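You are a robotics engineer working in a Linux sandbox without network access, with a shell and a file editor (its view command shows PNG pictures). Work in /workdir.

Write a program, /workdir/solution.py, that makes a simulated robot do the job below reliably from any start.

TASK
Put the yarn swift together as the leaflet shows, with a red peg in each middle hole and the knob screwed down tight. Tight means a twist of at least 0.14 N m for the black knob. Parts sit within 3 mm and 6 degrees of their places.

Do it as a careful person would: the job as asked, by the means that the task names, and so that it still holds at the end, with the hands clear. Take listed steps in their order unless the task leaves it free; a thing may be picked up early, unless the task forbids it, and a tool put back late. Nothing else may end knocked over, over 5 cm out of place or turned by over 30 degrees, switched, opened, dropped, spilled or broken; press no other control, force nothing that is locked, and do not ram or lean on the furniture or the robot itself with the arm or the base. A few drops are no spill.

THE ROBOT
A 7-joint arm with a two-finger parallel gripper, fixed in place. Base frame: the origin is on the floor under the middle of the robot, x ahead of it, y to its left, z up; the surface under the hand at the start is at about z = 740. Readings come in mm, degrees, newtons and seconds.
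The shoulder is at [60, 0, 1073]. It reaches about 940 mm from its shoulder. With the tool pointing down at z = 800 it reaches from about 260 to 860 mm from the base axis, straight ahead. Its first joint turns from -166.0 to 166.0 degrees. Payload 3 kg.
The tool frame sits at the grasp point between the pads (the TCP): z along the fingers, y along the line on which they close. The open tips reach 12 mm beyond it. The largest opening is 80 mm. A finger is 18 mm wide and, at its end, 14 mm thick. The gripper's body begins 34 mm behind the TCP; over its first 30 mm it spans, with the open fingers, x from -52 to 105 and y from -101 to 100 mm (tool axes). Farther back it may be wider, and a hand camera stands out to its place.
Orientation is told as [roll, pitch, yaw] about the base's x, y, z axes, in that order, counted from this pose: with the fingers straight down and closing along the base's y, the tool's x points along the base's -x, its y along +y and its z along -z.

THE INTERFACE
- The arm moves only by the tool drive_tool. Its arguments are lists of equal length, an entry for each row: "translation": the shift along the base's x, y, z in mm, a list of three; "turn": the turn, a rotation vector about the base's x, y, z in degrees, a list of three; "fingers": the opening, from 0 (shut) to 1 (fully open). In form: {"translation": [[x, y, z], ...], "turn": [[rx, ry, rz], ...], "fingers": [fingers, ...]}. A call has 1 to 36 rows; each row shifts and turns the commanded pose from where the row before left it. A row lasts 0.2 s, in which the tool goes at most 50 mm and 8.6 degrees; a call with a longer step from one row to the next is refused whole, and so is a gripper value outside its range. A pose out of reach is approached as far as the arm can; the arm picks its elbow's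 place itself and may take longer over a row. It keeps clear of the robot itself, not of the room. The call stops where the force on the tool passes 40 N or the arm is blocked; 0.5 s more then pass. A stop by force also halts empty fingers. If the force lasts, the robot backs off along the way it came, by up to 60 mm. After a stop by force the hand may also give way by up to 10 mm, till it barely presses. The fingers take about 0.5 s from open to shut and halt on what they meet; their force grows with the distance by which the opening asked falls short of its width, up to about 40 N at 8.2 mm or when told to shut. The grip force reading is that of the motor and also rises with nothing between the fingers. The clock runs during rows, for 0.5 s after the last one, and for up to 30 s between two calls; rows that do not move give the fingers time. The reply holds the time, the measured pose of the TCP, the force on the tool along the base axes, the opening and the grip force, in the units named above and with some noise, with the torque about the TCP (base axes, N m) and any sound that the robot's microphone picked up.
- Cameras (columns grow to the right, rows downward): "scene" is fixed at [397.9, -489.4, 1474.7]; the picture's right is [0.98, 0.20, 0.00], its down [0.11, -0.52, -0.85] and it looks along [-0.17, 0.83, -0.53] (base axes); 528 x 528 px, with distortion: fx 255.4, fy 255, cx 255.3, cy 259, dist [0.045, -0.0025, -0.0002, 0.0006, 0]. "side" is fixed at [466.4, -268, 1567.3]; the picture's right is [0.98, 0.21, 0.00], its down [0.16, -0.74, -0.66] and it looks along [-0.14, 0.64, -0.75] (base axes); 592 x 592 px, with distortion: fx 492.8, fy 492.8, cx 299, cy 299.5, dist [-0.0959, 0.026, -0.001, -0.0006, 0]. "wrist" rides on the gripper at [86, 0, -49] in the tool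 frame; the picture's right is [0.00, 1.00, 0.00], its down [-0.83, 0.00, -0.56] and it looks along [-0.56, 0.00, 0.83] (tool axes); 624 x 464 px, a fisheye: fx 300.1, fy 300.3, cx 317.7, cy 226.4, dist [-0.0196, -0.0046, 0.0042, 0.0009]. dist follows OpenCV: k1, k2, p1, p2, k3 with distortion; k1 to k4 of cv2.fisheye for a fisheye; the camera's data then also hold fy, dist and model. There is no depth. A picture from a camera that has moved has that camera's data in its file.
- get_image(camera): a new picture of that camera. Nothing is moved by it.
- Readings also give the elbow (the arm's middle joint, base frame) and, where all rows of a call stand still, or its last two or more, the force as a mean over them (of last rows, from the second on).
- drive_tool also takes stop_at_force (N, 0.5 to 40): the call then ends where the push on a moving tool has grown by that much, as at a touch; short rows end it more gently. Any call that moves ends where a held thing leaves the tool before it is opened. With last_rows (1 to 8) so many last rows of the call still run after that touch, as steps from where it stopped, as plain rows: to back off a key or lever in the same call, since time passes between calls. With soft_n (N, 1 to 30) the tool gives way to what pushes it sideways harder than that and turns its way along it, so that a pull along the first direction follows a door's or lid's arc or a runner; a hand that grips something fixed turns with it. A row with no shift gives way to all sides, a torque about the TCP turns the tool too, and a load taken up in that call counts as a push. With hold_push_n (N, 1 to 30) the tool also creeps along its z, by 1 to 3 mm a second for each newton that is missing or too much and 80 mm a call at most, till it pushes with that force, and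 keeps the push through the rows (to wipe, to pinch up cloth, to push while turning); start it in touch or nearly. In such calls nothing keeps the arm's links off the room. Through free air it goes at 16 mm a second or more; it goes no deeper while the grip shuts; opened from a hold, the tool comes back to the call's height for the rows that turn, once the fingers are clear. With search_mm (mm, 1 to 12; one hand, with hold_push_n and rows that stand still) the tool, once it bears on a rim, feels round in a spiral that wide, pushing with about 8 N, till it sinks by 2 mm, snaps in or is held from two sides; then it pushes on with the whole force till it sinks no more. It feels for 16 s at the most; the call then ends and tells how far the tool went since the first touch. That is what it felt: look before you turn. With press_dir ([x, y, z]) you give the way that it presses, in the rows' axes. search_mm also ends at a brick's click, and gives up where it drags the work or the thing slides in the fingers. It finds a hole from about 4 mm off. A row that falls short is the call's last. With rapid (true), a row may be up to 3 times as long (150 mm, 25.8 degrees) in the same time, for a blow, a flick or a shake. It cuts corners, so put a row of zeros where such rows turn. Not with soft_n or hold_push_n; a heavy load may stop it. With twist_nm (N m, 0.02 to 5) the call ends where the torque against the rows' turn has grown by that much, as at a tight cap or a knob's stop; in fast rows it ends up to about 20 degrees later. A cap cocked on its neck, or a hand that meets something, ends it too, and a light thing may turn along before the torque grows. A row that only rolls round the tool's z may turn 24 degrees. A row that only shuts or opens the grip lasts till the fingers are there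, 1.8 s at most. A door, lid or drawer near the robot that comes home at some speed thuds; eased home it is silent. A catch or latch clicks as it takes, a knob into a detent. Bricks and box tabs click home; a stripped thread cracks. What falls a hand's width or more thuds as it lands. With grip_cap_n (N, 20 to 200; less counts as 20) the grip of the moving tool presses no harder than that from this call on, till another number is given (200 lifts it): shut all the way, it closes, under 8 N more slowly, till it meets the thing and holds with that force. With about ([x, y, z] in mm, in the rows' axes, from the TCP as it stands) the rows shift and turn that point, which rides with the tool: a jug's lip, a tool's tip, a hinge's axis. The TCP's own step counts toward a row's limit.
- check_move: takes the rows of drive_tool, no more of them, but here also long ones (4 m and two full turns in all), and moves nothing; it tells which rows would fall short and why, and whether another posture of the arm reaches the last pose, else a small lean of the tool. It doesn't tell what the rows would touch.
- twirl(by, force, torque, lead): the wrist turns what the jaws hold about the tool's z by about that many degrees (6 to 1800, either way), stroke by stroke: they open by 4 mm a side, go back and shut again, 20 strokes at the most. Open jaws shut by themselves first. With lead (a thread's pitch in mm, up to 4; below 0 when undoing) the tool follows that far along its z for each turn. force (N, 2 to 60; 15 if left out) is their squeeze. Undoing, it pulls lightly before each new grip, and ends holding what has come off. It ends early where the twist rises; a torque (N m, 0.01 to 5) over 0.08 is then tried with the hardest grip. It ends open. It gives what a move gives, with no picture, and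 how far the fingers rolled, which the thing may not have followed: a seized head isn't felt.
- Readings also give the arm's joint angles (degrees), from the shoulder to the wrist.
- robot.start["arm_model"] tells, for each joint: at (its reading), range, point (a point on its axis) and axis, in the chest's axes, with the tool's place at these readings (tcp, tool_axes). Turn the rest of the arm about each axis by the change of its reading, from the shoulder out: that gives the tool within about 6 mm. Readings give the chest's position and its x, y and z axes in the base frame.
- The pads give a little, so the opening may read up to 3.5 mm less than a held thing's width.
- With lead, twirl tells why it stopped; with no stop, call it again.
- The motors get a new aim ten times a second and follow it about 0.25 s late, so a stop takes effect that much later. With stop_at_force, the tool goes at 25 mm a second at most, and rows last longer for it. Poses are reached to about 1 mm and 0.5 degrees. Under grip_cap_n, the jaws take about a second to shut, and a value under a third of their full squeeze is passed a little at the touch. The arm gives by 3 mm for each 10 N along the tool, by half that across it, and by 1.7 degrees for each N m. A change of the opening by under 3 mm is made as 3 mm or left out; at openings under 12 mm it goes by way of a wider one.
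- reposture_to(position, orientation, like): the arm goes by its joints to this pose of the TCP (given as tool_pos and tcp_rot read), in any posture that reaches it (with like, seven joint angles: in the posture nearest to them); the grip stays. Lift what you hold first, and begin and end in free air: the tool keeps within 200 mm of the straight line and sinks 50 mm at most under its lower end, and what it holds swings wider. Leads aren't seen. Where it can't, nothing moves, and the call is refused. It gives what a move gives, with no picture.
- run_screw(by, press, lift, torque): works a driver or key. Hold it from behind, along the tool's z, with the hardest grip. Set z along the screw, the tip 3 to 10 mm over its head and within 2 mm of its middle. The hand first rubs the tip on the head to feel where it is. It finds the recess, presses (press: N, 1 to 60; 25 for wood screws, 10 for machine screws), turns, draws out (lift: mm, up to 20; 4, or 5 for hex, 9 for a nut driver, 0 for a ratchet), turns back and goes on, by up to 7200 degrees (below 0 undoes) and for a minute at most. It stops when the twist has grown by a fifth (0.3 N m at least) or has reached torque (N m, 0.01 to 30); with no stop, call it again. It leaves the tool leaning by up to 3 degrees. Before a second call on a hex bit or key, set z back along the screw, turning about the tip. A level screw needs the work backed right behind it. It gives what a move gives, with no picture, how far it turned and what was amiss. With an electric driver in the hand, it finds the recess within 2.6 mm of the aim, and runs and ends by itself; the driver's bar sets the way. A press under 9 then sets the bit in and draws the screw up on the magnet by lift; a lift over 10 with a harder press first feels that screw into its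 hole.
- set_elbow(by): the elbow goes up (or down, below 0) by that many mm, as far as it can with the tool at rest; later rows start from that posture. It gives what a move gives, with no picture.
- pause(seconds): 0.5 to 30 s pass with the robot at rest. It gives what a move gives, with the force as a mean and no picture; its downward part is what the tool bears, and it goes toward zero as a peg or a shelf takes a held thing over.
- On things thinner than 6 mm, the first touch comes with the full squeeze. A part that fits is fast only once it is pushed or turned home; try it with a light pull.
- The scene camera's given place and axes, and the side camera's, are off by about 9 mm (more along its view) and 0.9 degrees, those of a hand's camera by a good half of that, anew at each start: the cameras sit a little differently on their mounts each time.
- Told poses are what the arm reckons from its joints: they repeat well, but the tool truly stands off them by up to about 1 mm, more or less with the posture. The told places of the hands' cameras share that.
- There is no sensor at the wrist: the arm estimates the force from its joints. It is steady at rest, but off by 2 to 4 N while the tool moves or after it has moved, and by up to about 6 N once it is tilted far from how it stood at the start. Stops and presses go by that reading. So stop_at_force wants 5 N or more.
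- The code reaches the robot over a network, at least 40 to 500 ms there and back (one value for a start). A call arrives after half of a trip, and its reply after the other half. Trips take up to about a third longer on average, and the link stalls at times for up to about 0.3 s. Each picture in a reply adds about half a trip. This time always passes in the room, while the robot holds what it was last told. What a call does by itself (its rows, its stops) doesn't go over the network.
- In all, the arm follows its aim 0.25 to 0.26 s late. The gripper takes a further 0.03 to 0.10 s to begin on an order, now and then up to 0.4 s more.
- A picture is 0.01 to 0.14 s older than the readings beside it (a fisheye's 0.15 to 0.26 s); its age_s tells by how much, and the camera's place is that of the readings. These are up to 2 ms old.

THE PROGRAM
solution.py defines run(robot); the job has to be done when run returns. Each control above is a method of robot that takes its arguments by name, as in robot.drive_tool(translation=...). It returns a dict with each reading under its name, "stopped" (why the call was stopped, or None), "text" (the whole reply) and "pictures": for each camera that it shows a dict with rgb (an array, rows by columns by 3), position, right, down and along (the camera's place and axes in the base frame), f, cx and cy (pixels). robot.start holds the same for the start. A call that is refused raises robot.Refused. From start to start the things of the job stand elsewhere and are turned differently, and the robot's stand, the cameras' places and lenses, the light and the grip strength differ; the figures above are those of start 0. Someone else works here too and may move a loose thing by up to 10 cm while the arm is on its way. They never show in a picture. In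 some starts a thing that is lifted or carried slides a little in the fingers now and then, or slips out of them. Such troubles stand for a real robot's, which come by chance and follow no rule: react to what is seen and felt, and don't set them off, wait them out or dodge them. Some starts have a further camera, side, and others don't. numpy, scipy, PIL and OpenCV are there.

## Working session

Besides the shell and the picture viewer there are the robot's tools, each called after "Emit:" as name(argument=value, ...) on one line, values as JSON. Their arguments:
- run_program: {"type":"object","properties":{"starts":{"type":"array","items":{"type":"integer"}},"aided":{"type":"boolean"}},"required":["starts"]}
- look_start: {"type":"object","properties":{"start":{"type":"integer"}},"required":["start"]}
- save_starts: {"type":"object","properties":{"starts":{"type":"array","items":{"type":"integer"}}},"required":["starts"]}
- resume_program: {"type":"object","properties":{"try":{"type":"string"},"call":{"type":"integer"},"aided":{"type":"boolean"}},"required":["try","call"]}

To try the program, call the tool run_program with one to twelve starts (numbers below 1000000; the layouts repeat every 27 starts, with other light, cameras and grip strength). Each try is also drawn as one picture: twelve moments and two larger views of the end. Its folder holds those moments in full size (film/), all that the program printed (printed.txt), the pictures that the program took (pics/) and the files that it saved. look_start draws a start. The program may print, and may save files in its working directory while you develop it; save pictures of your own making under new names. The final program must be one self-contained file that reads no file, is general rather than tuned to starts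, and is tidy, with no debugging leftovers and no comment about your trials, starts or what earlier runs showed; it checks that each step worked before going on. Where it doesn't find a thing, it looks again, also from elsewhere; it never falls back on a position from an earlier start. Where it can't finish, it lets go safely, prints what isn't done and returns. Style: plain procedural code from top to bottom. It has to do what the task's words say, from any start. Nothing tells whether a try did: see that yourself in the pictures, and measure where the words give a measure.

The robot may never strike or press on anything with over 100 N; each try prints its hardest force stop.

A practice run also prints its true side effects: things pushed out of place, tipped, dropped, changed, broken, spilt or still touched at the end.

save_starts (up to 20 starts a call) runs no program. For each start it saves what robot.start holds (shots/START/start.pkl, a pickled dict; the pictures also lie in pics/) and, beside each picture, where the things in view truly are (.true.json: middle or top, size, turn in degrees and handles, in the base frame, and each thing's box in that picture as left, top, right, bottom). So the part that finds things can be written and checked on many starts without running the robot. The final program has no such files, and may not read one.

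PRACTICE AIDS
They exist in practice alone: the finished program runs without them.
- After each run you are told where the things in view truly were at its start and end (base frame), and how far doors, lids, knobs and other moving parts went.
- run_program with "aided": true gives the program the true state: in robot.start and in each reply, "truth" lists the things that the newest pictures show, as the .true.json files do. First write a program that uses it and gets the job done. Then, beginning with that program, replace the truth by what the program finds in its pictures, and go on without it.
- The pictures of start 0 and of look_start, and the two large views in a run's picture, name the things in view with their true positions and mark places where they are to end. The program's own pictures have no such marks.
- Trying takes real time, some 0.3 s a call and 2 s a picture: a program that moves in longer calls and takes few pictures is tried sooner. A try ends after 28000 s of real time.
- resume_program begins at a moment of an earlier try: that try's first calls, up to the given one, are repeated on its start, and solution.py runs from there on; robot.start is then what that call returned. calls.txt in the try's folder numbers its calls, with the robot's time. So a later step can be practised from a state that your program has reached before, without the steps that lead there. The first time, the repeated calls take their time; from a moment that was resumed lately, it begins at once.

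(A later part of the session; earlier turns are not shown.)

```bash
cd /workdir; ls; ls dev; wc -l src/*; cat dev/build.sh; cat src/1_model.py src/2_*.py
```

```text
dev
pics
runs
shots
solution.py
src
src_v1
src_v2
start0
view
build.sh
bundle.py
cal.pkl
cam.py
collect.py
colstat.py
data.py
dims.py
ed.py
ins
lg
lib0.py
mc.py
mont.py
mounts.pkl
pics.py
plan.py
py
qs
rp.py
sol.py
sub.py
sum.py
top.py
tr
vt.py
  262 src/1_model.py
  294 src/2_vision.py
  155 src/3_motion.py
  112 src/4_finding.py
  240 src/5_handling.py
  174 src/6_room.py
  165 src/7_job.py
   94 src/debug.py
 1496 total
#!/bin/bash
cd /workdir; cat src/[0-9]_*.py > dev/sol.py
if [ "$1" = debug ]; then cat dev/sol.py src/debug.py | sed "s/^_DROPS = \[\]/_DROPS = [$2]/" > solution.py; elif [ "$1" = final ]; then cp dev/sol.py solution.py; fi
"""Put the yarn swift together: collar, dark arm, pale arm and knob on the foot, then the pegs.

Every thing is modelled as a few convex pieces. The same pieces are fitted to the edges in the
wrist camera's pictures, tell what hides what, and keep the hand clear of obstacles.
Lengths are in mm, angles in degrees, and poses are 4 x 4 matrices.
"""
import itertools
from types import SimpleNamespace

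import cv2
import numpy as np
from numpy.linalg import inv, norm
from scipy.spatial import ConvexHull, cKDTree
from scipy.spatial.transform import Rotation

# ---------------------------------------------------------------- geometry


def pose(x=0.0, y=0.0, z=0.0, roll=0.0, pitch=0.0, yaw=0.0):
    matrix = np.eye(4)
    matrix[:3, :3] = Rotation.from_euler("xyz", [roll, pitch, yaw], degrees=True).as_matrix()
    matrix[:3, 3] = x, y, z
    return matrix


def angles(matrix):
    """Roll, pitch and yaw of a pose."""
    return np.degrees([np.arctan2(matrix[2, 1], matrix[2, 2]),
                       np.arctan2(-matrix[2, 0], np.hypot(matrix[0, 0], matrix[1, 0])),
                       np.arctan2(matrix[1, 0], matrix[0, 0])])


def place(matrix, points):
    return np.asarray(points, float) @ matrix[:3, :3].T + matrix[:3, 3]


def raised(matrix, height):
    return pose(z=height) @ matrix


def levelled(matrix, height=0.0):
    """The pose stood upright about the point at this height on its z axis."""
    return pose(*place(matrix, (0, 0, height)), yaw=angles(matrix)[2]) @ pose(z=-height)


def lean(matrix):
    return np.degrees(np.arccos(np.clip(matrix[2, 2], -1, 1)))


def heading(matrix):
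    """The bearing toward which a pose's z axis leans."""
    return np.degrees(np.arctan2(matrix[1, 2], matrix[0, 2]))


def motion(six):
    """The pose for a shift (first three values) and a rotation vector (last three)."""
    matrix = pose(*six[:3])
    matrix[:3, :3] = Rotation.from_rotvec(six[3:], degrees=True).as_matrix()
    return matrix


def difference(start, end):
    """The shift and the rotation vector, along the base's axes, from one pose to another."""
    turn = Rotation.from_matrix(end[:3, :3] @ start[:3, :3].T)
    return end[:3, 3] - start[:3, 3], turn.as_rotvec(degrees=True)


def unit(vectors):
    return vectors / np.maximum(norm(vectors, axis=-1, keepdims=True), 1e-9)


def convex(colour, corners, spacing=8):
    """A convex piece: its mesh, its bounding planes and points spread over its skin."""
    hull = ConvexHull(np.array(corners, float))
    walls, low, high = np.unique(hull.equations.round(6), axis=0), hull.min_bound, hull.max_bound
    grid = np.stack(np.meshgrid(*[np.linspace(a, b, int((b - a) / spacing) + 2)
                                  for a, b in zip(low, high)]), -1).reshape(-1, 3)
    depths = grid @ walls[:, :3].T + walls[:, 3]
    depth, normal = depths.max(1), walls[depths.argmax(1), :3]
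    points = (grid - depth[:, None] * normal)[abs(depth) < spacing / 2]
    return SimpleNamespace(colour=colour, hull=hull, walls=walls, skin=points,
                           middle=(low + high) / 2, half=(high - low) / 2)


def box(colour, xs, ys, zs, bevel=0.0, spacing=8):
    corners = np.array(list(itertools.product(xs, ys, zs)), float)
    inward = bevel * np.sign(corners.mean(0) - corners)
    return convex(colour, np.concatenate([corners + inward * (1 - axis) for axis in np.eye(3)]), spacing)


def lathe(colour, profile, x=0.0):
    """A round piece from (radius, height) pairs."""
    sides = 72 if profile[0][0] > 60 else 32
    return convex(colour, [(x + r * np.cos(a), r * np.sin(a), z) for r, z in profile
                           for a in np.arange(sides) * 2 * np.pi / sides])


def hole(x, z, radius=5.15):
    return lathe("hole", [(radius, z), (radius, z + 0.05)], x)


def drawing(colour, x, y, width, height):
    """An oval printed on the leaflet's slanted face."""
    rim = [(x + width / 2 * np.cos(a), y + height / 2 * np.sin(a), z)
           for z in (0.2, 0.4) for a in np.arange(24) * np.pi / 12]
    return convex(colour, place(pose(y=-1.4, roll=60.5), rim), 30)


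class Thing:
    """A rigid thing with its pose. It rides on its base, if it has one."""

    def __init__(self, name, pieces, at=np.eye(4), base=None, **traits):
        vars(self).update(name=name, pieces=pieces, pose=at, base=base, known=False, seat=None,
                          rests=[np.eye(4)], steepest=135)
        vars(self).update(traits)


class Setback(Exception):
    """A try at a step has failed."""


def skin(item):
    return place(item.pose, np.concatenate([piece.skin for piece in item.pieces]))


# ---------------------------------------------------------------- the kit and the hand

ARM_HOLES = (-180, -145, -110, 110, 145, 180)
MIDDLE_HOLES = (-145, 145)
BLOCK_HOLES = (-75, -25, 25, 75)
ACROSS = (-14.9, 14.9)

FOOT = [lathe("teal", [(69, 0), (70, 11), (69, 13.6), (30, 29)]),
        lathe("teal", [(29, 27), (22.4, 34)]),
        lathe("steel", [(5, 34), (5, 66), (4, 81)])]
COLLAR = [lathe("brass", [(17.9, 0), (18.2, 14)]), hole(0, 14, 5.8)]
DARK_ARM = [box("dark", (-205, -15.2), ACROSS, (0, 20), 0.7),
            box("dark", (15.2, 205), ACROSS, (0, 20), 0.7),
            box("notch", (-30, 30), (-14.8, 14.8), (0.1, 10), 0.7),
            *[hole(x, 20) for x in ARM_HOLES]]
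PALE_ARM = [box("pale", (-205, -15.2), ACROSS, (0, 20), 0.7),
            box("pale", (15.2, 205), ACROSS, (0, 20), 0.7),
            box("pale", (-17, 17), ACROSS, (10, 20), 0.7),
            *[hole(x, 20) for x in (0, *ARM_HOLES)]]
KNOB = [lathe("black", [(10.1, 0), (11, 10)]),
        lathe("black", [(11, 9), (15.9, 13.3), (16.6, 26.5), (13.9, 30)])]
PEG = [lathe("tenon", [(4, 0), (4.7, 1.5), (4.7, 15)]),
       lathe("red", [(7.55, 15), (8, 90)]),
       lathe("red", [(8, 87), (10.85, 94), (10.9, 102.3), (9.85, 104.4), (5.2, 107.7)])]
BLOCK = [box("pale", (-100, 100), (-30, 30), (0, 18), 0.9)]
LEAFLET = [convex("paper", [(x, y, z) for x in (-210, 210)
                            for y, z in ((-1, 0), (149, 265), (195, 0))], 12),
           drawing("teal", -151, 187, 90, 54), drawing("faded", -50, 170, 66, 39),
           drawing("faded", 51, 176, 37, 22), drawing("brass", -50, 204, 18, 15),
           drawing("brass", -15, 261, 25, 21), drawing("black", -115, 130, 21, 22),
           drawing("black", -151, 73, 16, 17)]

PALM = [convex("hand", [(x, y, z) for y in (-102, 102)
                        for x, z in ((-52, -34), (15, -34), (33, -40), (33, -100), (-52, -100))]),
        box("hand", (33, 105), (-24, 24), (-90, -34)),
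        box("hand", (-52, 52), (-52, 52), (-200, -100))]
FINGER = [box("pad", (-9.5, 9.5), (0, 14.5), (-6, 12)),
          convex("hand", [(x, y, z) for x in (-10, 10)
                          for y, z in ((7, -6), (15, -6), (29, -24), (29, -36), (12, -36))])]
NOMINAL_TABLE = 740.0
SHOULDER = np.array([60.0, 0.0, 1073.0])
TRUNK = Thing("robot", [box("robot", (-130, 130), (-130, 130), (-350, 150), spacing=25)], pose(*SHOULDER))
DOWN = pose(pitch=180)

# Colours as log(red / green), log(green / blue) and a quarter of the log brightness,
# all taken against the table top.
COLOURS = {"table": (0, 0, -0.05), "teal": (-0.36, -0.05, -0.15), "faded": (-0.14, -0.01, -0.07),
           "brass": (0.21, 0.72, -0.14), "dark": (0.28, 0.25, -0.19), "pale": (0.2, 0.34, -0.05),
           "red": (0.68, 0.13, -0.16), "black": (0, -0.02, -0.29)}
EDGE_COLOURS = {**COLOURS, "notch": (0.28, 0.25, -0.27), "tenon": (0.24, 0.36, -0.14)}

# How far a pose may be off in x, y, z and about these axes.
SLIDING = (8, 8, 1, 0.02, 0.02, 5)
SLIDING_ROUND = (8, 8, 1, 0.02, 0.02, 0.01)
TUMBLED = (10, 10, 15, 8, 8, 5)
LEANING = (0.5, 0.5, 0.5, 6, 6, 0.01)
ROCKING = (0.02, 0.02, 0.5, 2, 2, 2)
NOTCHED = (0.1, 0.1, 0.2, 0.3, 0.3, 1)
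THREADED = (0.5, 0.5, 5, 1, 1, 0.01)
PLACED = (0.5, 0.5, 5, 3, 3, 2)
RELEASED = (2, 2, 2, 3, 3, 3)
GRIPPED = (4, 0.7, 3, 0.4, 5, 0.5)

state = SimpleNamespace()


def on_side(height, middle, yaws, pitch=90):
    """Poses of a round thing on its side, with the middle of its axis at a height over the origin."""
    return [pose(z=height, pitch=pitch, yaw=yaw) @ pose(z=-middle) for yaw in yaws]


def lay_out_kit():
    """Enter the things of the job in the state, all still to be found.

    A stencil is a plan of rounded bars (x, y, length, width) of some colours at a height, to be
    tried at some yaws. Rests are the ways in which a thing may lie under its stencil. Turns are
    the yaws that leave it as it is. A grip is the TCP's place (x, z) in its frame, and its waist is
    where it is taken when it has fallen over. Play is how far it can move on its base.
    """
    round_one = dict(yaws=[0], turns=range(0, 360, 15))
    long_one = dict(yaws=range(0, 180, 3), turns=(0, 180))
    arm = dict(long_one, width=30, waist=10, grips=[(35, 17), (70, 17), (-35, 17), (100, 17)])
    state.foot = Thing("foot", FOOT, **round_one, width=10, grips=[(0, 64)],
                       rests=[pose(yaw=yaw) for yaw in range(0, 360, 12)],
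                       stencil=(["teal"], 12, [(0, 0, 136, 136)]))
    state.collar = Thing("collar", COLLAR, **round_one, width=36, grips=[(0, 17)], play=NOTCHED,
                         rests=[np.eye(4), *on_side(18, 7, range(0, 180, 30))], waist=7, steepest=45,
                         stencil=(["brass"], 10, [(0, 0, 34, 34)]))
    state.dark = Thing("dark arm", DARK_ARM, **arm, play=ROCKING, stencil=(["dark"], 14, [(0, 0, 410, 28)]))
    state.pale = Thing("pale arm", PALE_ARM, **arm, play=NOTCHED, stencil=(["pale"], 18, [(0, 0, 410, 28)]))
    state.knob = Thing("knob", KNOB, **round_one, width=32, grips=[(0, 23)], play=THREADED,
                       rests=[np.eye(4), pose(z=30, pitch=180), *on_side(16.6, 18, range(0, 360, 40))],
                       waist=21, stencil=(["black"], 22, [(0, 0, 30, 30)]))
    state.block = Thing("peg block", BLOCK, **long_one, stencil=(["pale", "red"], 14, [(0, 0, 200, 56)]))
    state.leaflet = Thing("leaflet", LEAFLET, yaws=range(0, 360, 4), stencil=(
        ["teal", "faded"], 155, [(-153, 100, 90, 70), (-50, 74, 64, 54), (51, 83, 36, 30), (151, 80, 32, 28)]))
    peg = dict(yaws=range(0, 180, 6), turns=range(0, 360, 15), width=16, grips=[(0, 78)], play=LEANING,
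               rests=on_side(9.5, 61, (0, 180), 87.6), waist=72, stencil=(["red"], 10, [(0, 0, 94, 17)]))
    state.pegs = [Thing(f"peg {n}", PEG, pose(x, 0, 5), state.block, **peg) for n, x in enumerate(BLOCK_HOLES, 1)]
    state.things = [state.foot, state.dark, state.pale, state.leaflet, state.block, state.collar,
                    state.knob, *state.pegs]


def family(item):
    """A thing and all that rides on it."""
    return [item] + [member for rider in state.things if rider.base is item for member in family(rider)]


def put(item, at):
    """Give a thing a new pose. What rides on it goes along."""
    change = at @ inv(item.pose)
    for member in family(item):
        member.pose = change @ member.pose


def others(*items):
    """All things whose place is known, but for these, their riders and what the hand holds."""
    left_out = [member for item in (*items, state.held) if item for member in family(item)]
    return [member for item in state.things if item.known and not item.base
            for member in family(item) if member not in left_out]


def missing():
    """The things whose place is not known."""
    return [item for item in state.things if not item.base and not item.known]


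def hand(tool, gap):
    """The hand as things, with the fingers this far apart."""
    return [Thing("palm", PALM, tool), Thing("finger", FINGER, tool @ pose(y=gap / 2)),
            Thing("finger", FINGER, tool @ pose(y=-gap / 2, yaw=180))]


def load(tool):
    """What the hand holds, as it would be with the tool at this pose."""
    return [Thing(item.name, item.pieces, tool @ inv(state.tool) @ item.pose)
            for item in (family(state.held) if state.held else [])]


# ---------------------------------------------------------------- pictures


def camera_pose(picture):
    matrix = pose(*picture["position"])
    axes = np.column_stack([picture["right"], picture["down"], picture["along"]])
    matrix[:3, :3] = Rotation.from_matrix(axes).as_matrix()
    return matrix


def develop(picture):
    """A wrist picture, balanced against the table top, with the hand as it took it."""
    rgb = np.asarray(picture["rgb"], np.float32)
    coarse = rgb[::6, ::6].reshape(-1, 3)
    rgb = rgb / np.median(coarse[coarse.min(1) >= np.percentile(coarse.min(1), 55)], 0)
    light = cv2.morphologyEx(cv2.medianBlur(rgb.min(2), 5), cv2.MORPH_CLOSE, np.ones((61, 61)))
    light = np.maximum(cv2.blur(light, (21, 21)), 0.3)
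    logs = np.log(cv2.GaussianBlur(rgb, (0, 0), 0.7) + 0.05)
    hue = np.dstack([logs[..., 0] - logs[..., 1], logs[..., 1] - logs[..., 2], logs.mean(2) / 4])
    level = hue - np.log(light)[..., None] * np.float32([0, 0, 0.25])
    label = np.argmin([np.square(level - np.float32(colour)).sum(2) for colour in COLOURS.values()], 0)
    return SimpleNamespace(lens=picture, rgb=rgb ** 2.2, hue=hue, label=label.astype(np.uint8),
                           tool=state.tool, gap=state.gap, load=load(state.tool))


def eye(view):
    return view.tool @ state.mount


def project(view, points):
    x, y, z = place(inv(eye(view)), points).T
    off_axis = np.hypot(x, y) + 1e-9
    angle = np.arctan2(off_axis, z)
    scale = angle * np.polyval([*view.lens["dist"][::-1], 1], np.minimum(angle, 1.3) ** 2) / off_axis
    return np.column_stack([view.lens["cx"] + view.lens["f"] * x * scale,
                            view.lens["cy"] + view.lens["fy"] * y * scale])


def in_frame(view, pixels):
    rows, columns = view.rgb.shape[:2]
    inside = ((pixels > 4) & (pixels < (columns - 5, rows - 5))).all(1)
    return inside & (norm(pixels - (view.lens["cx"], view.lens["cy"]), axis=1) < 0.5 * columns)


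def sample(image, pixels):
    return cv2.remap(image, pixels.astype(np.float32), None, cv2.INTER_LINEAR,
                     borderMode=cv2.BORDER_REPLICATE)


def cast(origin, rays, things):
    """For each ray: the distance to the first piece it meets, that piece's colour and owner."""
    nearest = np.full(len(rays), np.inf)
    colour, owner = np.full(len(rays), "table"), np.full(len(rays), -1)
    for index, item in enumerate(things):
        start, ways = place(inv(item.pose), origin), rays @ item.pose[:3, :3]
        for piece in item.pieces:
            to_middle = piece.middle - start
            close = np.flatnonzero(to_middle @ to_middle - (ways @ to_middle) ** 2
                                   < piece.half @ piece.half)
            if len(close):
                slope = ways[close] @ piece.walls[:, :3].T + 1e-12
                reach = -(piece.walls[:, :3] @ start + piece.walls[:, 3]) / slope
                enter = np.where(slope < 0, reach, -np.inf).max(1)
                leave = np.where(slope > 0, reach, np.inf).min(1)
                met = (enter > 0) & (enter < leave) & (enter < nearest[close])
                nearest[close[met]] = enter[met]
                colour[close[met]], owner[close[met]] = piece.colour, index
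    return nearest, colour, owner


def outline(piece, start, pitch):
    """Points on a piece's outline as seen from start, a pitch (radians) apart, with normals."""
    hull = piece.hull
    facing = hull.equations[:, :3] @ start + hull.equations[:, 3] > 0
    face, side = np.nonzero(facing[:, None] & ~facing[hull.neighbors])
    a, b = (hull.points[hull.simplices[face, (side + k) % 3]] - start for k in (1, 2))
    normal = unit(np.cross(a, b))
    normal *= np.sign(normal @ (start - piece.middle))[:, None]
    spans = norm(unit(a) - unit(b), axis=1)
    ends = np.cumsum(spans)
    marks = np.arange(pitch / 2, spans.sum(), pitch)
    edge = np.searchsorted(ends, marks)
    share = (ends[edge] - marks) / spans[edge]
    weight_a, weight_b = share / norm(a[edge], axis=1), (1 - share) / norm(b[edge], axis=1)
    share = (weight_a / (weight_a + weight_b))[:, None]
    return start + share * a[edge] + (1 - share) * b[edge], normal[edge]


def expected_edges(view, item, around):
    """Where a thing's outline should show.

    Gives points, outward normals, the changes of colour, and which points are inner details.
    """
    origin, pixel = eye(view)[:3, 3], 1 / view.lens["f"]
    start = place(inv(item.pose), origin)
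    found = [outline(piece, start, pixel * (2 if piece.colour == "hole" else 4))
             for piece in item.pieces]
    own = np.concatenate([[piece.colour] * len(points)
                          for piece, (points, _) in zip(item.pieces, found)])
    points = place(item.pose, np.concatenate([points for points, _ in found]))
    normals = np.concatenate([normals for _, normals in found]) @ item.pose[:3, :3].T
    keep = in_frame(view, project(view, points)) & np.isin(own, [*COLOURS, "notch", "hole"])
    points, normals, own = points[keep], normals[keep], own[keep]
    rays, distance = unit(points - origin), norm(points - origin, axis=1)
    fingers = hand(view.tool, view.gap)
    things = [item, *fingers, *[other for other in around + view.load if other.name != item.name]]
    _, inner, owner = cast(origin, rays - normals * pixel, things)
    behind, outer, _ = cast(origin, rays + 3 * normals * pixel, things)
    keep = (owner == 0) & (inner == own) & (outer != own) & (behind > distance - 10)
    keep &= ~np.isin(outer, ["pad", "hole", "steel"])
    beside, part, _ = cast(origin, rays + 6 * normals * pixel, fingers)
    keep &= beside > distance + np.where(part == "pad", 60, -15)
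    change = [(0, 0, -1) if a == "hole"
              else np.subtract(EDGE_COLOURS[a], EDGE_COLOURS.get(b, COLOURS["table"]))
              for a, b in zip(own[keep], outer[keep])]
    detail = (own == "hole") | np.isin(outer, ["notch", "tenon"])
    return points[keep], normals[keep], unit(np.reshape(change, (-1, 3))), detail[keep]


def seen_edges(view, item, around, reach):
    """Search across the expected outline for the real one.

    Gives, for the outer outline and for the details: the points, how each one's pixel moves across
    the outline per mm, how many pixels outward the real edge lies, and whether one was found.
    """
    points, normals, change, detail = expected_edges(view, item, around)
    if len(points) < 3:
        return []
    pixels = project(view, points)
    tangents = np.cross(normals, unit(points - eye(view)[:3, 3]))
    along, outward = unit(project(view, points + tangents) - pixels), project(view, points + normals) - pixels
    across = outward - along * (outward * along).sum(1, keepdims=True)
    slopes, across = normals * norm(across, axis=1, keepdims=True), unit(across)
    steps = np.arange(-reach - 1.5, reach + 2, 0.5)
    signal = np.einsum("psc,pc->ps", sample(view.hue, pixels[:, None] + steps[:, None] * across[:, None]), change)
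    drop = signal[:, :-6] - signal[:, 6:]
    best = (drop * (1 - 0.4 * (steps[3:-3] / reach) ** 2)).argmax(1)
    found = (drop[np.arange(len(best)), best] > 0.045) & (best > 0) & (best < drop.shape[1] - 1)
    offset = steps[3:-3][best]
    for _ in range(2):
        window = offset[:, None] + np.linspace(-2.25, 2.25, 10)
        colours = sample(view.rgb, pixels[:, None] + window[..., None] * across[:, None])
        contrast = colours[:, 0] - colours[:, -1]
        share = np.einsum("psc,pc->ps", colours - colours[:, -1:], contrast)
        share /= (contrast ** 2).sum(1, keepdims=True) + 1e-9
        offset = offset + np.clip(0.5 * share.clip(0, 1).sum(1) - 2.5, -0.75, 0.75)
    return [(points[part], slopes[part], offset[part], found[part]) for part in (~detail, detail)]


def levers(frame, points, slopes):
    """How the edges' pixels move with a shift and a turn along the axes of a frame."""
    points, slopes = place(inv(frame), points), slopes @ frame[:3, :3]
    return np.c_[slopes, np.radians(np.cross(points, slopes))]


def solve(blocks, stiffness, moved, reach):
    """One robust least-squares step from blocks of edges, and how well the blocks then agree."""
    step = np.zeros(len(moved))
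    for width in (0.6 * reach, 0.3 * reach, 0.3 * reach):
        normal, pull = stiffness, -stiffness @ moved
        for rows, offset, found in blocks:
            # The edges of one thing err together, so their joint weight is capped.
            weight = found * min(4, 120 / (found.sum() + 1))
            weighted = rows.T * weight / (1 + ((offset - rows @ step) / width) ** 2) ** 2
            normal, pull = normal + weighted @ rows, pull + weighted @ offset
        step = np.linalg.solve(normal, pull)
    counts = np.array([len(found) for _, _, found in blocks])
    # An edge agrees if it lies within about a pixel and half a millimetre of the model.
    agree = np.array([(found & (abs(offset - rows @ step) < 1 + 0.45 * norm(rows[:, :3], axis=1))).sum()
                      for rows, offset, found in blocks])
    say = np.minimum(counts, 30)
    return step, (agree / np.maximum(counts, 1)) @ say / (say.sum() + 4)


def fit(item, views, play, frame=None, reaches=(12, 8, 5, 3, 3)):
    """Fit the pose of a thing, with its riders, to the pictures.

    play tells how far it may be off along and about the axes of the frame (by default, level axes
    through the thing's origin). Gives the share of its outline that is confirmed.
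    """
    start, members = item.pose, family(item)
    frame = levelled(start) if frame is None else frame
    around = others(item) + ([] if item is state.held else members)
    stiffness, moved = np.diag(1 / np.square(play)), np.zeros(6)
    for reach in reaches:
        blocks = [(levers(frame, points, slopes), offset, found) for view in views for member in members
                  for points, slopes, offset, found in seen_edges(view, member, around, reach)]
        step, confirmed = solve(blocks, stiffness, moved, reach)
        moved += step
        put(item, frame @ motion(moved) @ inv(frame) @ start)
    return confirmed


def fit_from(starts, enough, item, views, *how):
    """Fit a thing from one starting pose after another, until enough of it is confirmed."""
    best = (-1, None)
    for start in starts:
        put(item, start)
        confirmed = fit(item, views, *how)
        if confirmed > best[0] + 0.03:
            best = confirmed, item.pose
        if confirmed > enough:
            break
    put(item, best[1])
    return best[0]


def calibrate(views, items, reaches):
    """Fit the camera's mount and the table's height, together with things standing on the table.

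    Gives the share of their outlines that is confirmed.
    """
    play = np.r_[6, 6, 10, 1, 1, 1, 1, np.tile([30, 30, 10], len(items)),
                 np.tile([0.5, 0.5, 0.5, 0.1, 0.1, 0.1], len(views))]
    first_view = 7 + 3 * len(items)
    stiffness, moved = np.diag(1 / np.square(play)), np.zeros(len(play))
    mount, table = state.mount, state.table
    starts, tools = [item.pose for item in items], [view.tool for view in views]
    for reach in reaches:
        blocks = []
        for (v, view), (i, item) in itertools.product(enumerate(views), enumerate(items)):
            for points, slopes, offset, found in seen_edges(view, item, others(), reach):
                rows = np.zeros((len(points), len(play)))
                rows[:, :6], rows[:, 6] = -levers(eye(view), points, slopes), slopes[:, 2]
                rows[:, 7 + 3 * i + np.arange(3)] = levers(item.pose, points, slopes)[:, [0, 1, 5]]
                rows[:, first_view + 6 * v + np.arange(6)] = -levers(view.tool, points, slopes)
                blocks.append((rows, offset, found))
        step, confirmed = solve(blocks, stiffness, moved, reach)
        moved += step
        state.mount, state.table = mount @ motion(moved[:6]), table + moved[6]
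        for item, start, (x, y, yaw) in zip(items, starts, moved[7:first_view].reshape(-1, 3)):
            item.pose = start @ pose(x, y, moved[6], yaw=yaw)
        for view, tool, six in zip(views, tools, moved[first_view:].reshape(-1, 6)):
            view.tool = tool @ motion(six)
    for view, tool in zip(views, tools):
        view.tool = tool
    return confirmed


def colour_map(views, colours, height, grid, hiding):
    """A plan of the plane at this height: the share of pictures that show these colours there."""
    points = np.c_[grid.reshape(-1, 2), np.full(grid[..., 0].size, height)]
    shown, seen = np.zeros(len(points)), np.zeros(len(points))
    for view in views:
        pixels, origin = project(view, points), eye(view)[:3, 3]
        index = np.flatnonzero(in_frame(view, pixels))
        rays = points[index] - origin
        in_front = hand(view.tool, view.gap) + view.load + hiding
        index = index[cast(origin, unit(rays), in_front)[0] > norm(rays, axis=1)]
        column, row = pixels[index].round().astype(int).T
        seen[index] += 1
        shown[index] += np.isin(view.label[row, column], [list(COLOURS).index(c) for c in colours])
    return (shown / (seen + 0.2)).reshape(grid.shape[:2]).astype(np.float32)


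def stencil_matches(views, item, level, hiding, count):
    """The best places (score, pose) for a thing's stencil, with the thing this high over the table."""
    (colours, height, bars), yaws, level, cell = item.stencil, item.yaws, state.table + level, 4
    xs, ys = np.arange(-400, 1200, cell), np.arange(-1100, 1100, cell)
    grid = np.stack(np.meshgrid(xs, ys, indexing="ij"), -1)
    plan = colour_map(views, colours, level + height, grid, hiding)
    size = int(max(np.hypot(abs(x) + length / 2, y) + width / 2 + 20 for x, y, length, width in bars) / cell)
    u, v = np.mgrid[-size:size + 1, -size:size + 1] * cell
    scores = np.empty((len(yaws), *plan.shape), np.float32)
    for score, yaw in zip(scores, np.radians(yaws)):
        along, across = u * np.cos(yaw) + v * np.sin(yaw), v * np.cos(yaw) - u * np.sin(yaw)
        out = np.min([np.hypot(np.maximum(abs(along - x) - (length - width) / 2, 0), across - y) - width / 2
                      for x, y, length, width in bars], 0)
        inside, ring = out < 0, (out > 10) & (out < 22)
        score[:] = cv2.filter2D(plan, -1, inside / inside.sum() - ring / ring.sum())
    best, matches = scores.max(0), []
    for _ in range(count):
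        i, j = np.unravel_index(best.argmax(), best.shape)
        matches.append((best[i, j], pose(xs[i], ys[j], level, yaw=yaws[scores[:, i, j].argmax()])))
        best[norm(grid - grid[i, j], axis=2) < 40] = -1
    return matches


def find(item, views):
    """Search the pictures for a thing that rests on the table, or else leans on something."""
    best = (0, item.pose)
    for height, play in ((0, SLIDING), (0, TUMBLED), (30, TUMBLED), (60, TUMBLED)):
        for score, at in stencil_matches(views, item, height, others(item), 3):
            if score > 0.2:
                confirmed = fit_from([at @ rest for rest in item.rests], 0.75, item, views, play)
                merit = confirmed + score / 4 - 0.08 * (play is TUMBLED)
                if confirmed > 0.5 and merit > best[0] and height_over_table([item]) > -4:
                    best = merit, item.pose
        if best[0] > 0.85:
            break
    put(item, best[1])
    item.known = best[0] > 0
```

```bash
cd /workdir; cat src/3_*.py src/4_*.py
```

```text
# ---------------------------------------------------------------- moving

FAR = 40.0
HOVER = 60
SAFE_HEIGHT = 240


def polar(tool):
    """A tool pose as distance and bearing from the shoulder, height, roll, pitch and relative yaw."""
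    x, y, _ = tool[:3, 3] - SHOULDER
    bearing = np.degrees(np.arctan2(y, x))
    roll, pitch, yaw = angles(tool @ DOWN)
    return np.array([np.hypot(x, y), bearing, tool[2, 3], roll, pitch, (yaw - bearing + 135) % 360 - 135])


def from_polar(distance, bearing, z, roll=0.0, pitch=0.0, yaw=0.0):
    return pose(*SHOULDER[:2], yaw=bearing) @ pose(distance, 0, z, roll, pitch, yaw) @ DOWN


def spare_reach(tool):
    """How far the arm is from being stretched out."""
    axis = tool[:3, 2]
    inward = SHOULDER - place(tool, (0, 0, -207))
    to_shoulder = inward - 88 * unit(inward - axis * (inward @ axis))
    return 719.4 - norm(to_shoulder)


def clearances(movers, things):
    """How near the movers come to each of the things."""
    skins = [skin(item) for item in things]
    points = np.concatenate(skins)
    gaps = np.full(len(points), FAR)
    for mover in movers:
        local = place(inv(mover.pose), points)
        for piece in mover.pieces:
            close = np.flatnonzero((abs(local - piece.middle) < piece.half + FAR).all(1))
            depth = (local[close] @ piece.walls[:, :3].T + piece.walls[:, 3]).max(1)
            gaps[close] = np.minimum(gaps[close], depth)
    return np.minimum.reduceat(gaps, np.cumsum([0] + [len(points) for points in skins[:-1]]))


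def height_over_table(things):
    return min(place(item.pose, piece.hull.points)[:, 2].min()
               for item in things for piece in item.pieces) - state.table


def way(start, end, step, turn=7.0):
    """Tool poses from one polar pose to another, in steps of no more than these."""
    change = end - start
    length = norm([change[0], np.radians(change[1]) * max(start[0], end[0]), change[2]])
    turning = norm([change[3], change[4], change[1] + change[5]])
    count = int(max(length / step, turning / turn)) + 1
    return [from_polar(*between) for between in np.linspace(start, end, count + 1)[1:]]


def set_tool(tool):
    if state.held:
        put(state.held, tool @ inv(state.tool) @ state.held.pose)
    state.tool = tool


def read(reply):
    """Take in the readings of a reply. Gives the reason why the call was stopped, if it was."""
    set_tool(pose(*reply["tool_pos"], *reply["tcp_rot"]) @ DOWN)
    state.gap = reply["finger_gap"]
    if state.held and state.gap < state.held.width / 2:
        lost, state.held = state.held, None
        lost.known = False
        raise Setback(f"the {lost.name} has slipped out of the fingers")
    return reply["stopped"]


def drive(poses, **options):
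    """Take the tool through these poses, one in each row. Gives the reason for a stop, if any."""
    steps = [difference(a, b) for a, b in zip([state.tool, *poses], poses)]
    for first in range(0, len(steps), 36):
        rows = steps[first:first + 36]
        stopped = read(state.robot.drive_tool(
            translation=[shift.tolist() for shift, _ in rows], turn=[turn.tolist() for _, turn in rows],
            fingers=[state.opening / 80] * len(rows), **options))
        if stopped:
            return stopped
    return None


def open_to(opening):
    state.opening = opening
    drive([state.tool])


def move(goal, step=12):
    """Go straight to a pose nearby."""
    stopped = drive(way(polar(state.tool), polar(goal), step, 3))
    if stopped:
        raise Setback(f"a short move was stopped: {stopped}")


def feel(goal, force):
    """Go to a pose nearby, ever more slowly, and stop at a touch. Tells whether there was one."""
    start, end = polar(state.tool), polar(goal)
    near = end + (start - end) * min(1, 8 / (norm(difference(state.tool, goal)[0]) + 1e-6))
    return bool(drive(way(start, near, 5, 2) + way(near, end, 1.5, 1), stop_at_force=force))


def route(goal):
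    """Polar corners of a low and short way to a pose that stays in reach and clear of all things."""
    start, end, around = polar(state.tool), polar(goal), [TRUNK, *others()]
    best = (2, None)
    for lift, inward in sorted(itertools.product((0, 25, 50, 90, 140, 200, 280), (0, 100, 220)), key=sum):
        level = max(min(start[2], end[2]) + lift, state.table + SAFE_HEIGHT * bool(missing()))
        first, last = (np.r_[at[:2], max(at[2], level), at[3:]] for at in (start, end))
        inner = [np.r_[max(at[0] - inward, 400), at[1:]] for at in (first, last) if inward]
        corners = [first, *inner, last]
        least = FAR
        for tool in [from_polar(*first)] + [tool for a, b in zip(corners, corners[1:]) for tool in way(a, b, 25, 5)]:
            movers = hand(tool, max(state.gap, state.opening)) + load(tool)
            least = min(least, 5 * spare_reach(tool), 3 * height_over_table(movers), *clearances(movers, around))
            if least <= best[0]:
                break
        else:
            best = least, [start, *corners, end]
        if best[0] >= 20:
            break
    if not best[1]:
        raise Setback("there is no free way")
    return best[1]


def travel(goal):
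    """Go to a pose, over or around whatever is in the way."""
    corners, poses = route(goal), []
    for a, b in zip(corners, corners[1:]):
        if norm(b - a) > 0.01:
            leg = way(a, b, *((25, 5) if state.held else (40, 7)))
            poses += leg + leg[-1:]
    stopped = drive(poses)
    if stopped:
        raise Setback(f"the arm was stopped on its way: {stopped}")


def look():
    """Let the arm settle and take a picture."""
    read(state.robot.pause(seconds=0.5))
    picture = state.robot.get_image(camera="wrist")["pictures"]["wrist"]
    if state.mount is None:
        state.mount = state.told_mount = inv(state.tool) @ camera_pose(picture)
    set_tool(camera_pose(picture) @ inv(state.told_mount))
    return develop(picture)


def look_from(tool):
    travel(tool)
    return look()


# ---------------------------------------------------------------- finding and checking things


def overview(bearing, distance=470):
    """A picture from high up. After each setback it is taken from a slightly different place."""
    bearing, distance = bearing + (0, 7, -7)[state.setbacks % 3], distance + (0, 40)[state.setbacks % 2]
    return look_from(from_polar(distance, np.clip(bearing, -70, 130), state.table + 410))


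def spot(items, views):
    """Place things roughly by their stencils alone. Tells whether all of them show."""
    for item in items:
        score, at = stencil_matches(views, item, 0, [], 1)[0]
        put(item, at)
        item.known = score > 0.5
    return all(item.known for item in items)


def survey():
    """Find the large parts, calibrate the camera on them, and find everything else."""
    large, views = [state.foot, state.dark, state.pale], []
    state.mount, state.table = state.told_mount, NOMINAL_TABLE
    for bearing in (polar(state.tool)[1], 45, 0, 90, -45):
        views.append(overview(bearing))
        if spot([state.foot], views):
            break
    middle = polar(state.foot.pose)[1]
    side = 1 if polar(state.tool)[1] > middle else -1
    views = []
    for offset in (32, 0, -32, -64, 64):
        views.append(overview(middle + side * offset))
        if len(views) >= 3 and spot(large, views):
            break
    else:
        raise Setback("the foot and the two arms are not all in sight")
    calibrate(views, large, (14, 10, 7, 5, 4))
    for item in (state.leaflet, state.block):
        find(item, views)

    distance, bearing = polar(state.pale.pose)[:2]
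    near = [look_from(from_polar(min(distance, 680), bearing, state.table + 160, 0, pitch, yaw))
            for pitch, yaw in ((0, -90), (25, 90))]
    if calibrate(views + near, large, (14, 10, 7, 5, 4, 3, 3)) < 0.8 or not confirm(state.pale, near):
        raise Setback("the pictures do not agree with one another")
    take_stock(views)
    state.ground = ConvexHull(np.concatenate([skin(item)[:, :2] for item in others()]))


def confirm(item, views):
    """Fit a thing that has no base anew. Tells whether it is still about where it was."""
    crossed = state.dark in family(item)[1:]
    spins = (0, 10, -10, 25, -25, 45, -45, 65, -65, 90) if crossed else [0]
    play = SLIDING if crossed or len(item.yaws) > 1 or lean(item.pose) > 1 else SLIDING_ROUND
    return fit_from([item.pose @ pose(yaw=spin) for spin in spins], 0.65, item, views, play) > 0.5


def check_seat(item, views):
    """See whether a thing sits in the seat that it was last brought to, or is near that at least."""
    base, offset = item.seat
    seat = base.pose @ offset
    put(item, seat)
    item.known = fit(item, views, PLACED) > 0.5
    off, askew = difference(seat, item.pose)
    if item.known and norm(off) < 2.5 and norm(askew) < 5.5:
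        item.base = base
        put(item, seat @ pose(yaw=askew[2]))


def take_stock(views):
    """Check where all things are. Search for those that have moved, with more pictures if need be."""
    for item in state.things:
        if item.known and not item.base and item is not state.held:
            item.known = confirm(item, views)
    middle = polar(state.foot.pose)[1]
    for offset, distance in ((-20, 600), (20, 600), (55, 520), (-55, 520), (0, 400), (None, None)):
        for item in missing():
            if item.seat:
                check_seat(item, views)
            if not item.base:
                find(item, views)
        if not missing():
            return
        if distance:
            views = views + [overview(middle + offset, distance)]
    raise Setback("not in sight: " + ", ".join(item.name for item in missing()))


def sight(item, view):
    """Fit a thing, and what it rides on, to a close picture."""
    if item.base:
        sight(item.base, view)
        before = item.pose
        if fit(item, [view], item.play) < 0.5:
            put(item, before)
            raise Setback(f"the {item.name} is not as it was")
    elif not confirm(item, [view]):
        item.known = False
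        raise Setback(f"the {item.name} is no longer where it was")


def check_hold(view):
    """See how the held thing lies in the fingers."""
    item, before = state.held, state.held.pose
    local = inv(state.tool @ DOWN) @ item.pose
    centred = DOWN @ pose(local[0, 3], 0, local[2, 3], pitch=np.degrees(np.arctan2(local[0, 2], local[2, 2])))
    starts = [state.tool @ pose(x, 0, z, pitch=pitch) @ centred for x, z, pitch in (
        (0, 0, 0), (0, 7, 0), (7, 0, 0), (-7, 0, 0), (0, 3, 12), (0, 3, -12), (0, 3, 25), (0, 3, -25))]
    if fit_from(starts, 0.65, item, [view], GRIPPED, state.tool, (28, 16, 9, 5, 3, 3)) < 0.5:
        put(item, before)
        raise Setback(f"the {item.name} cannot be made out in the fingers")
```

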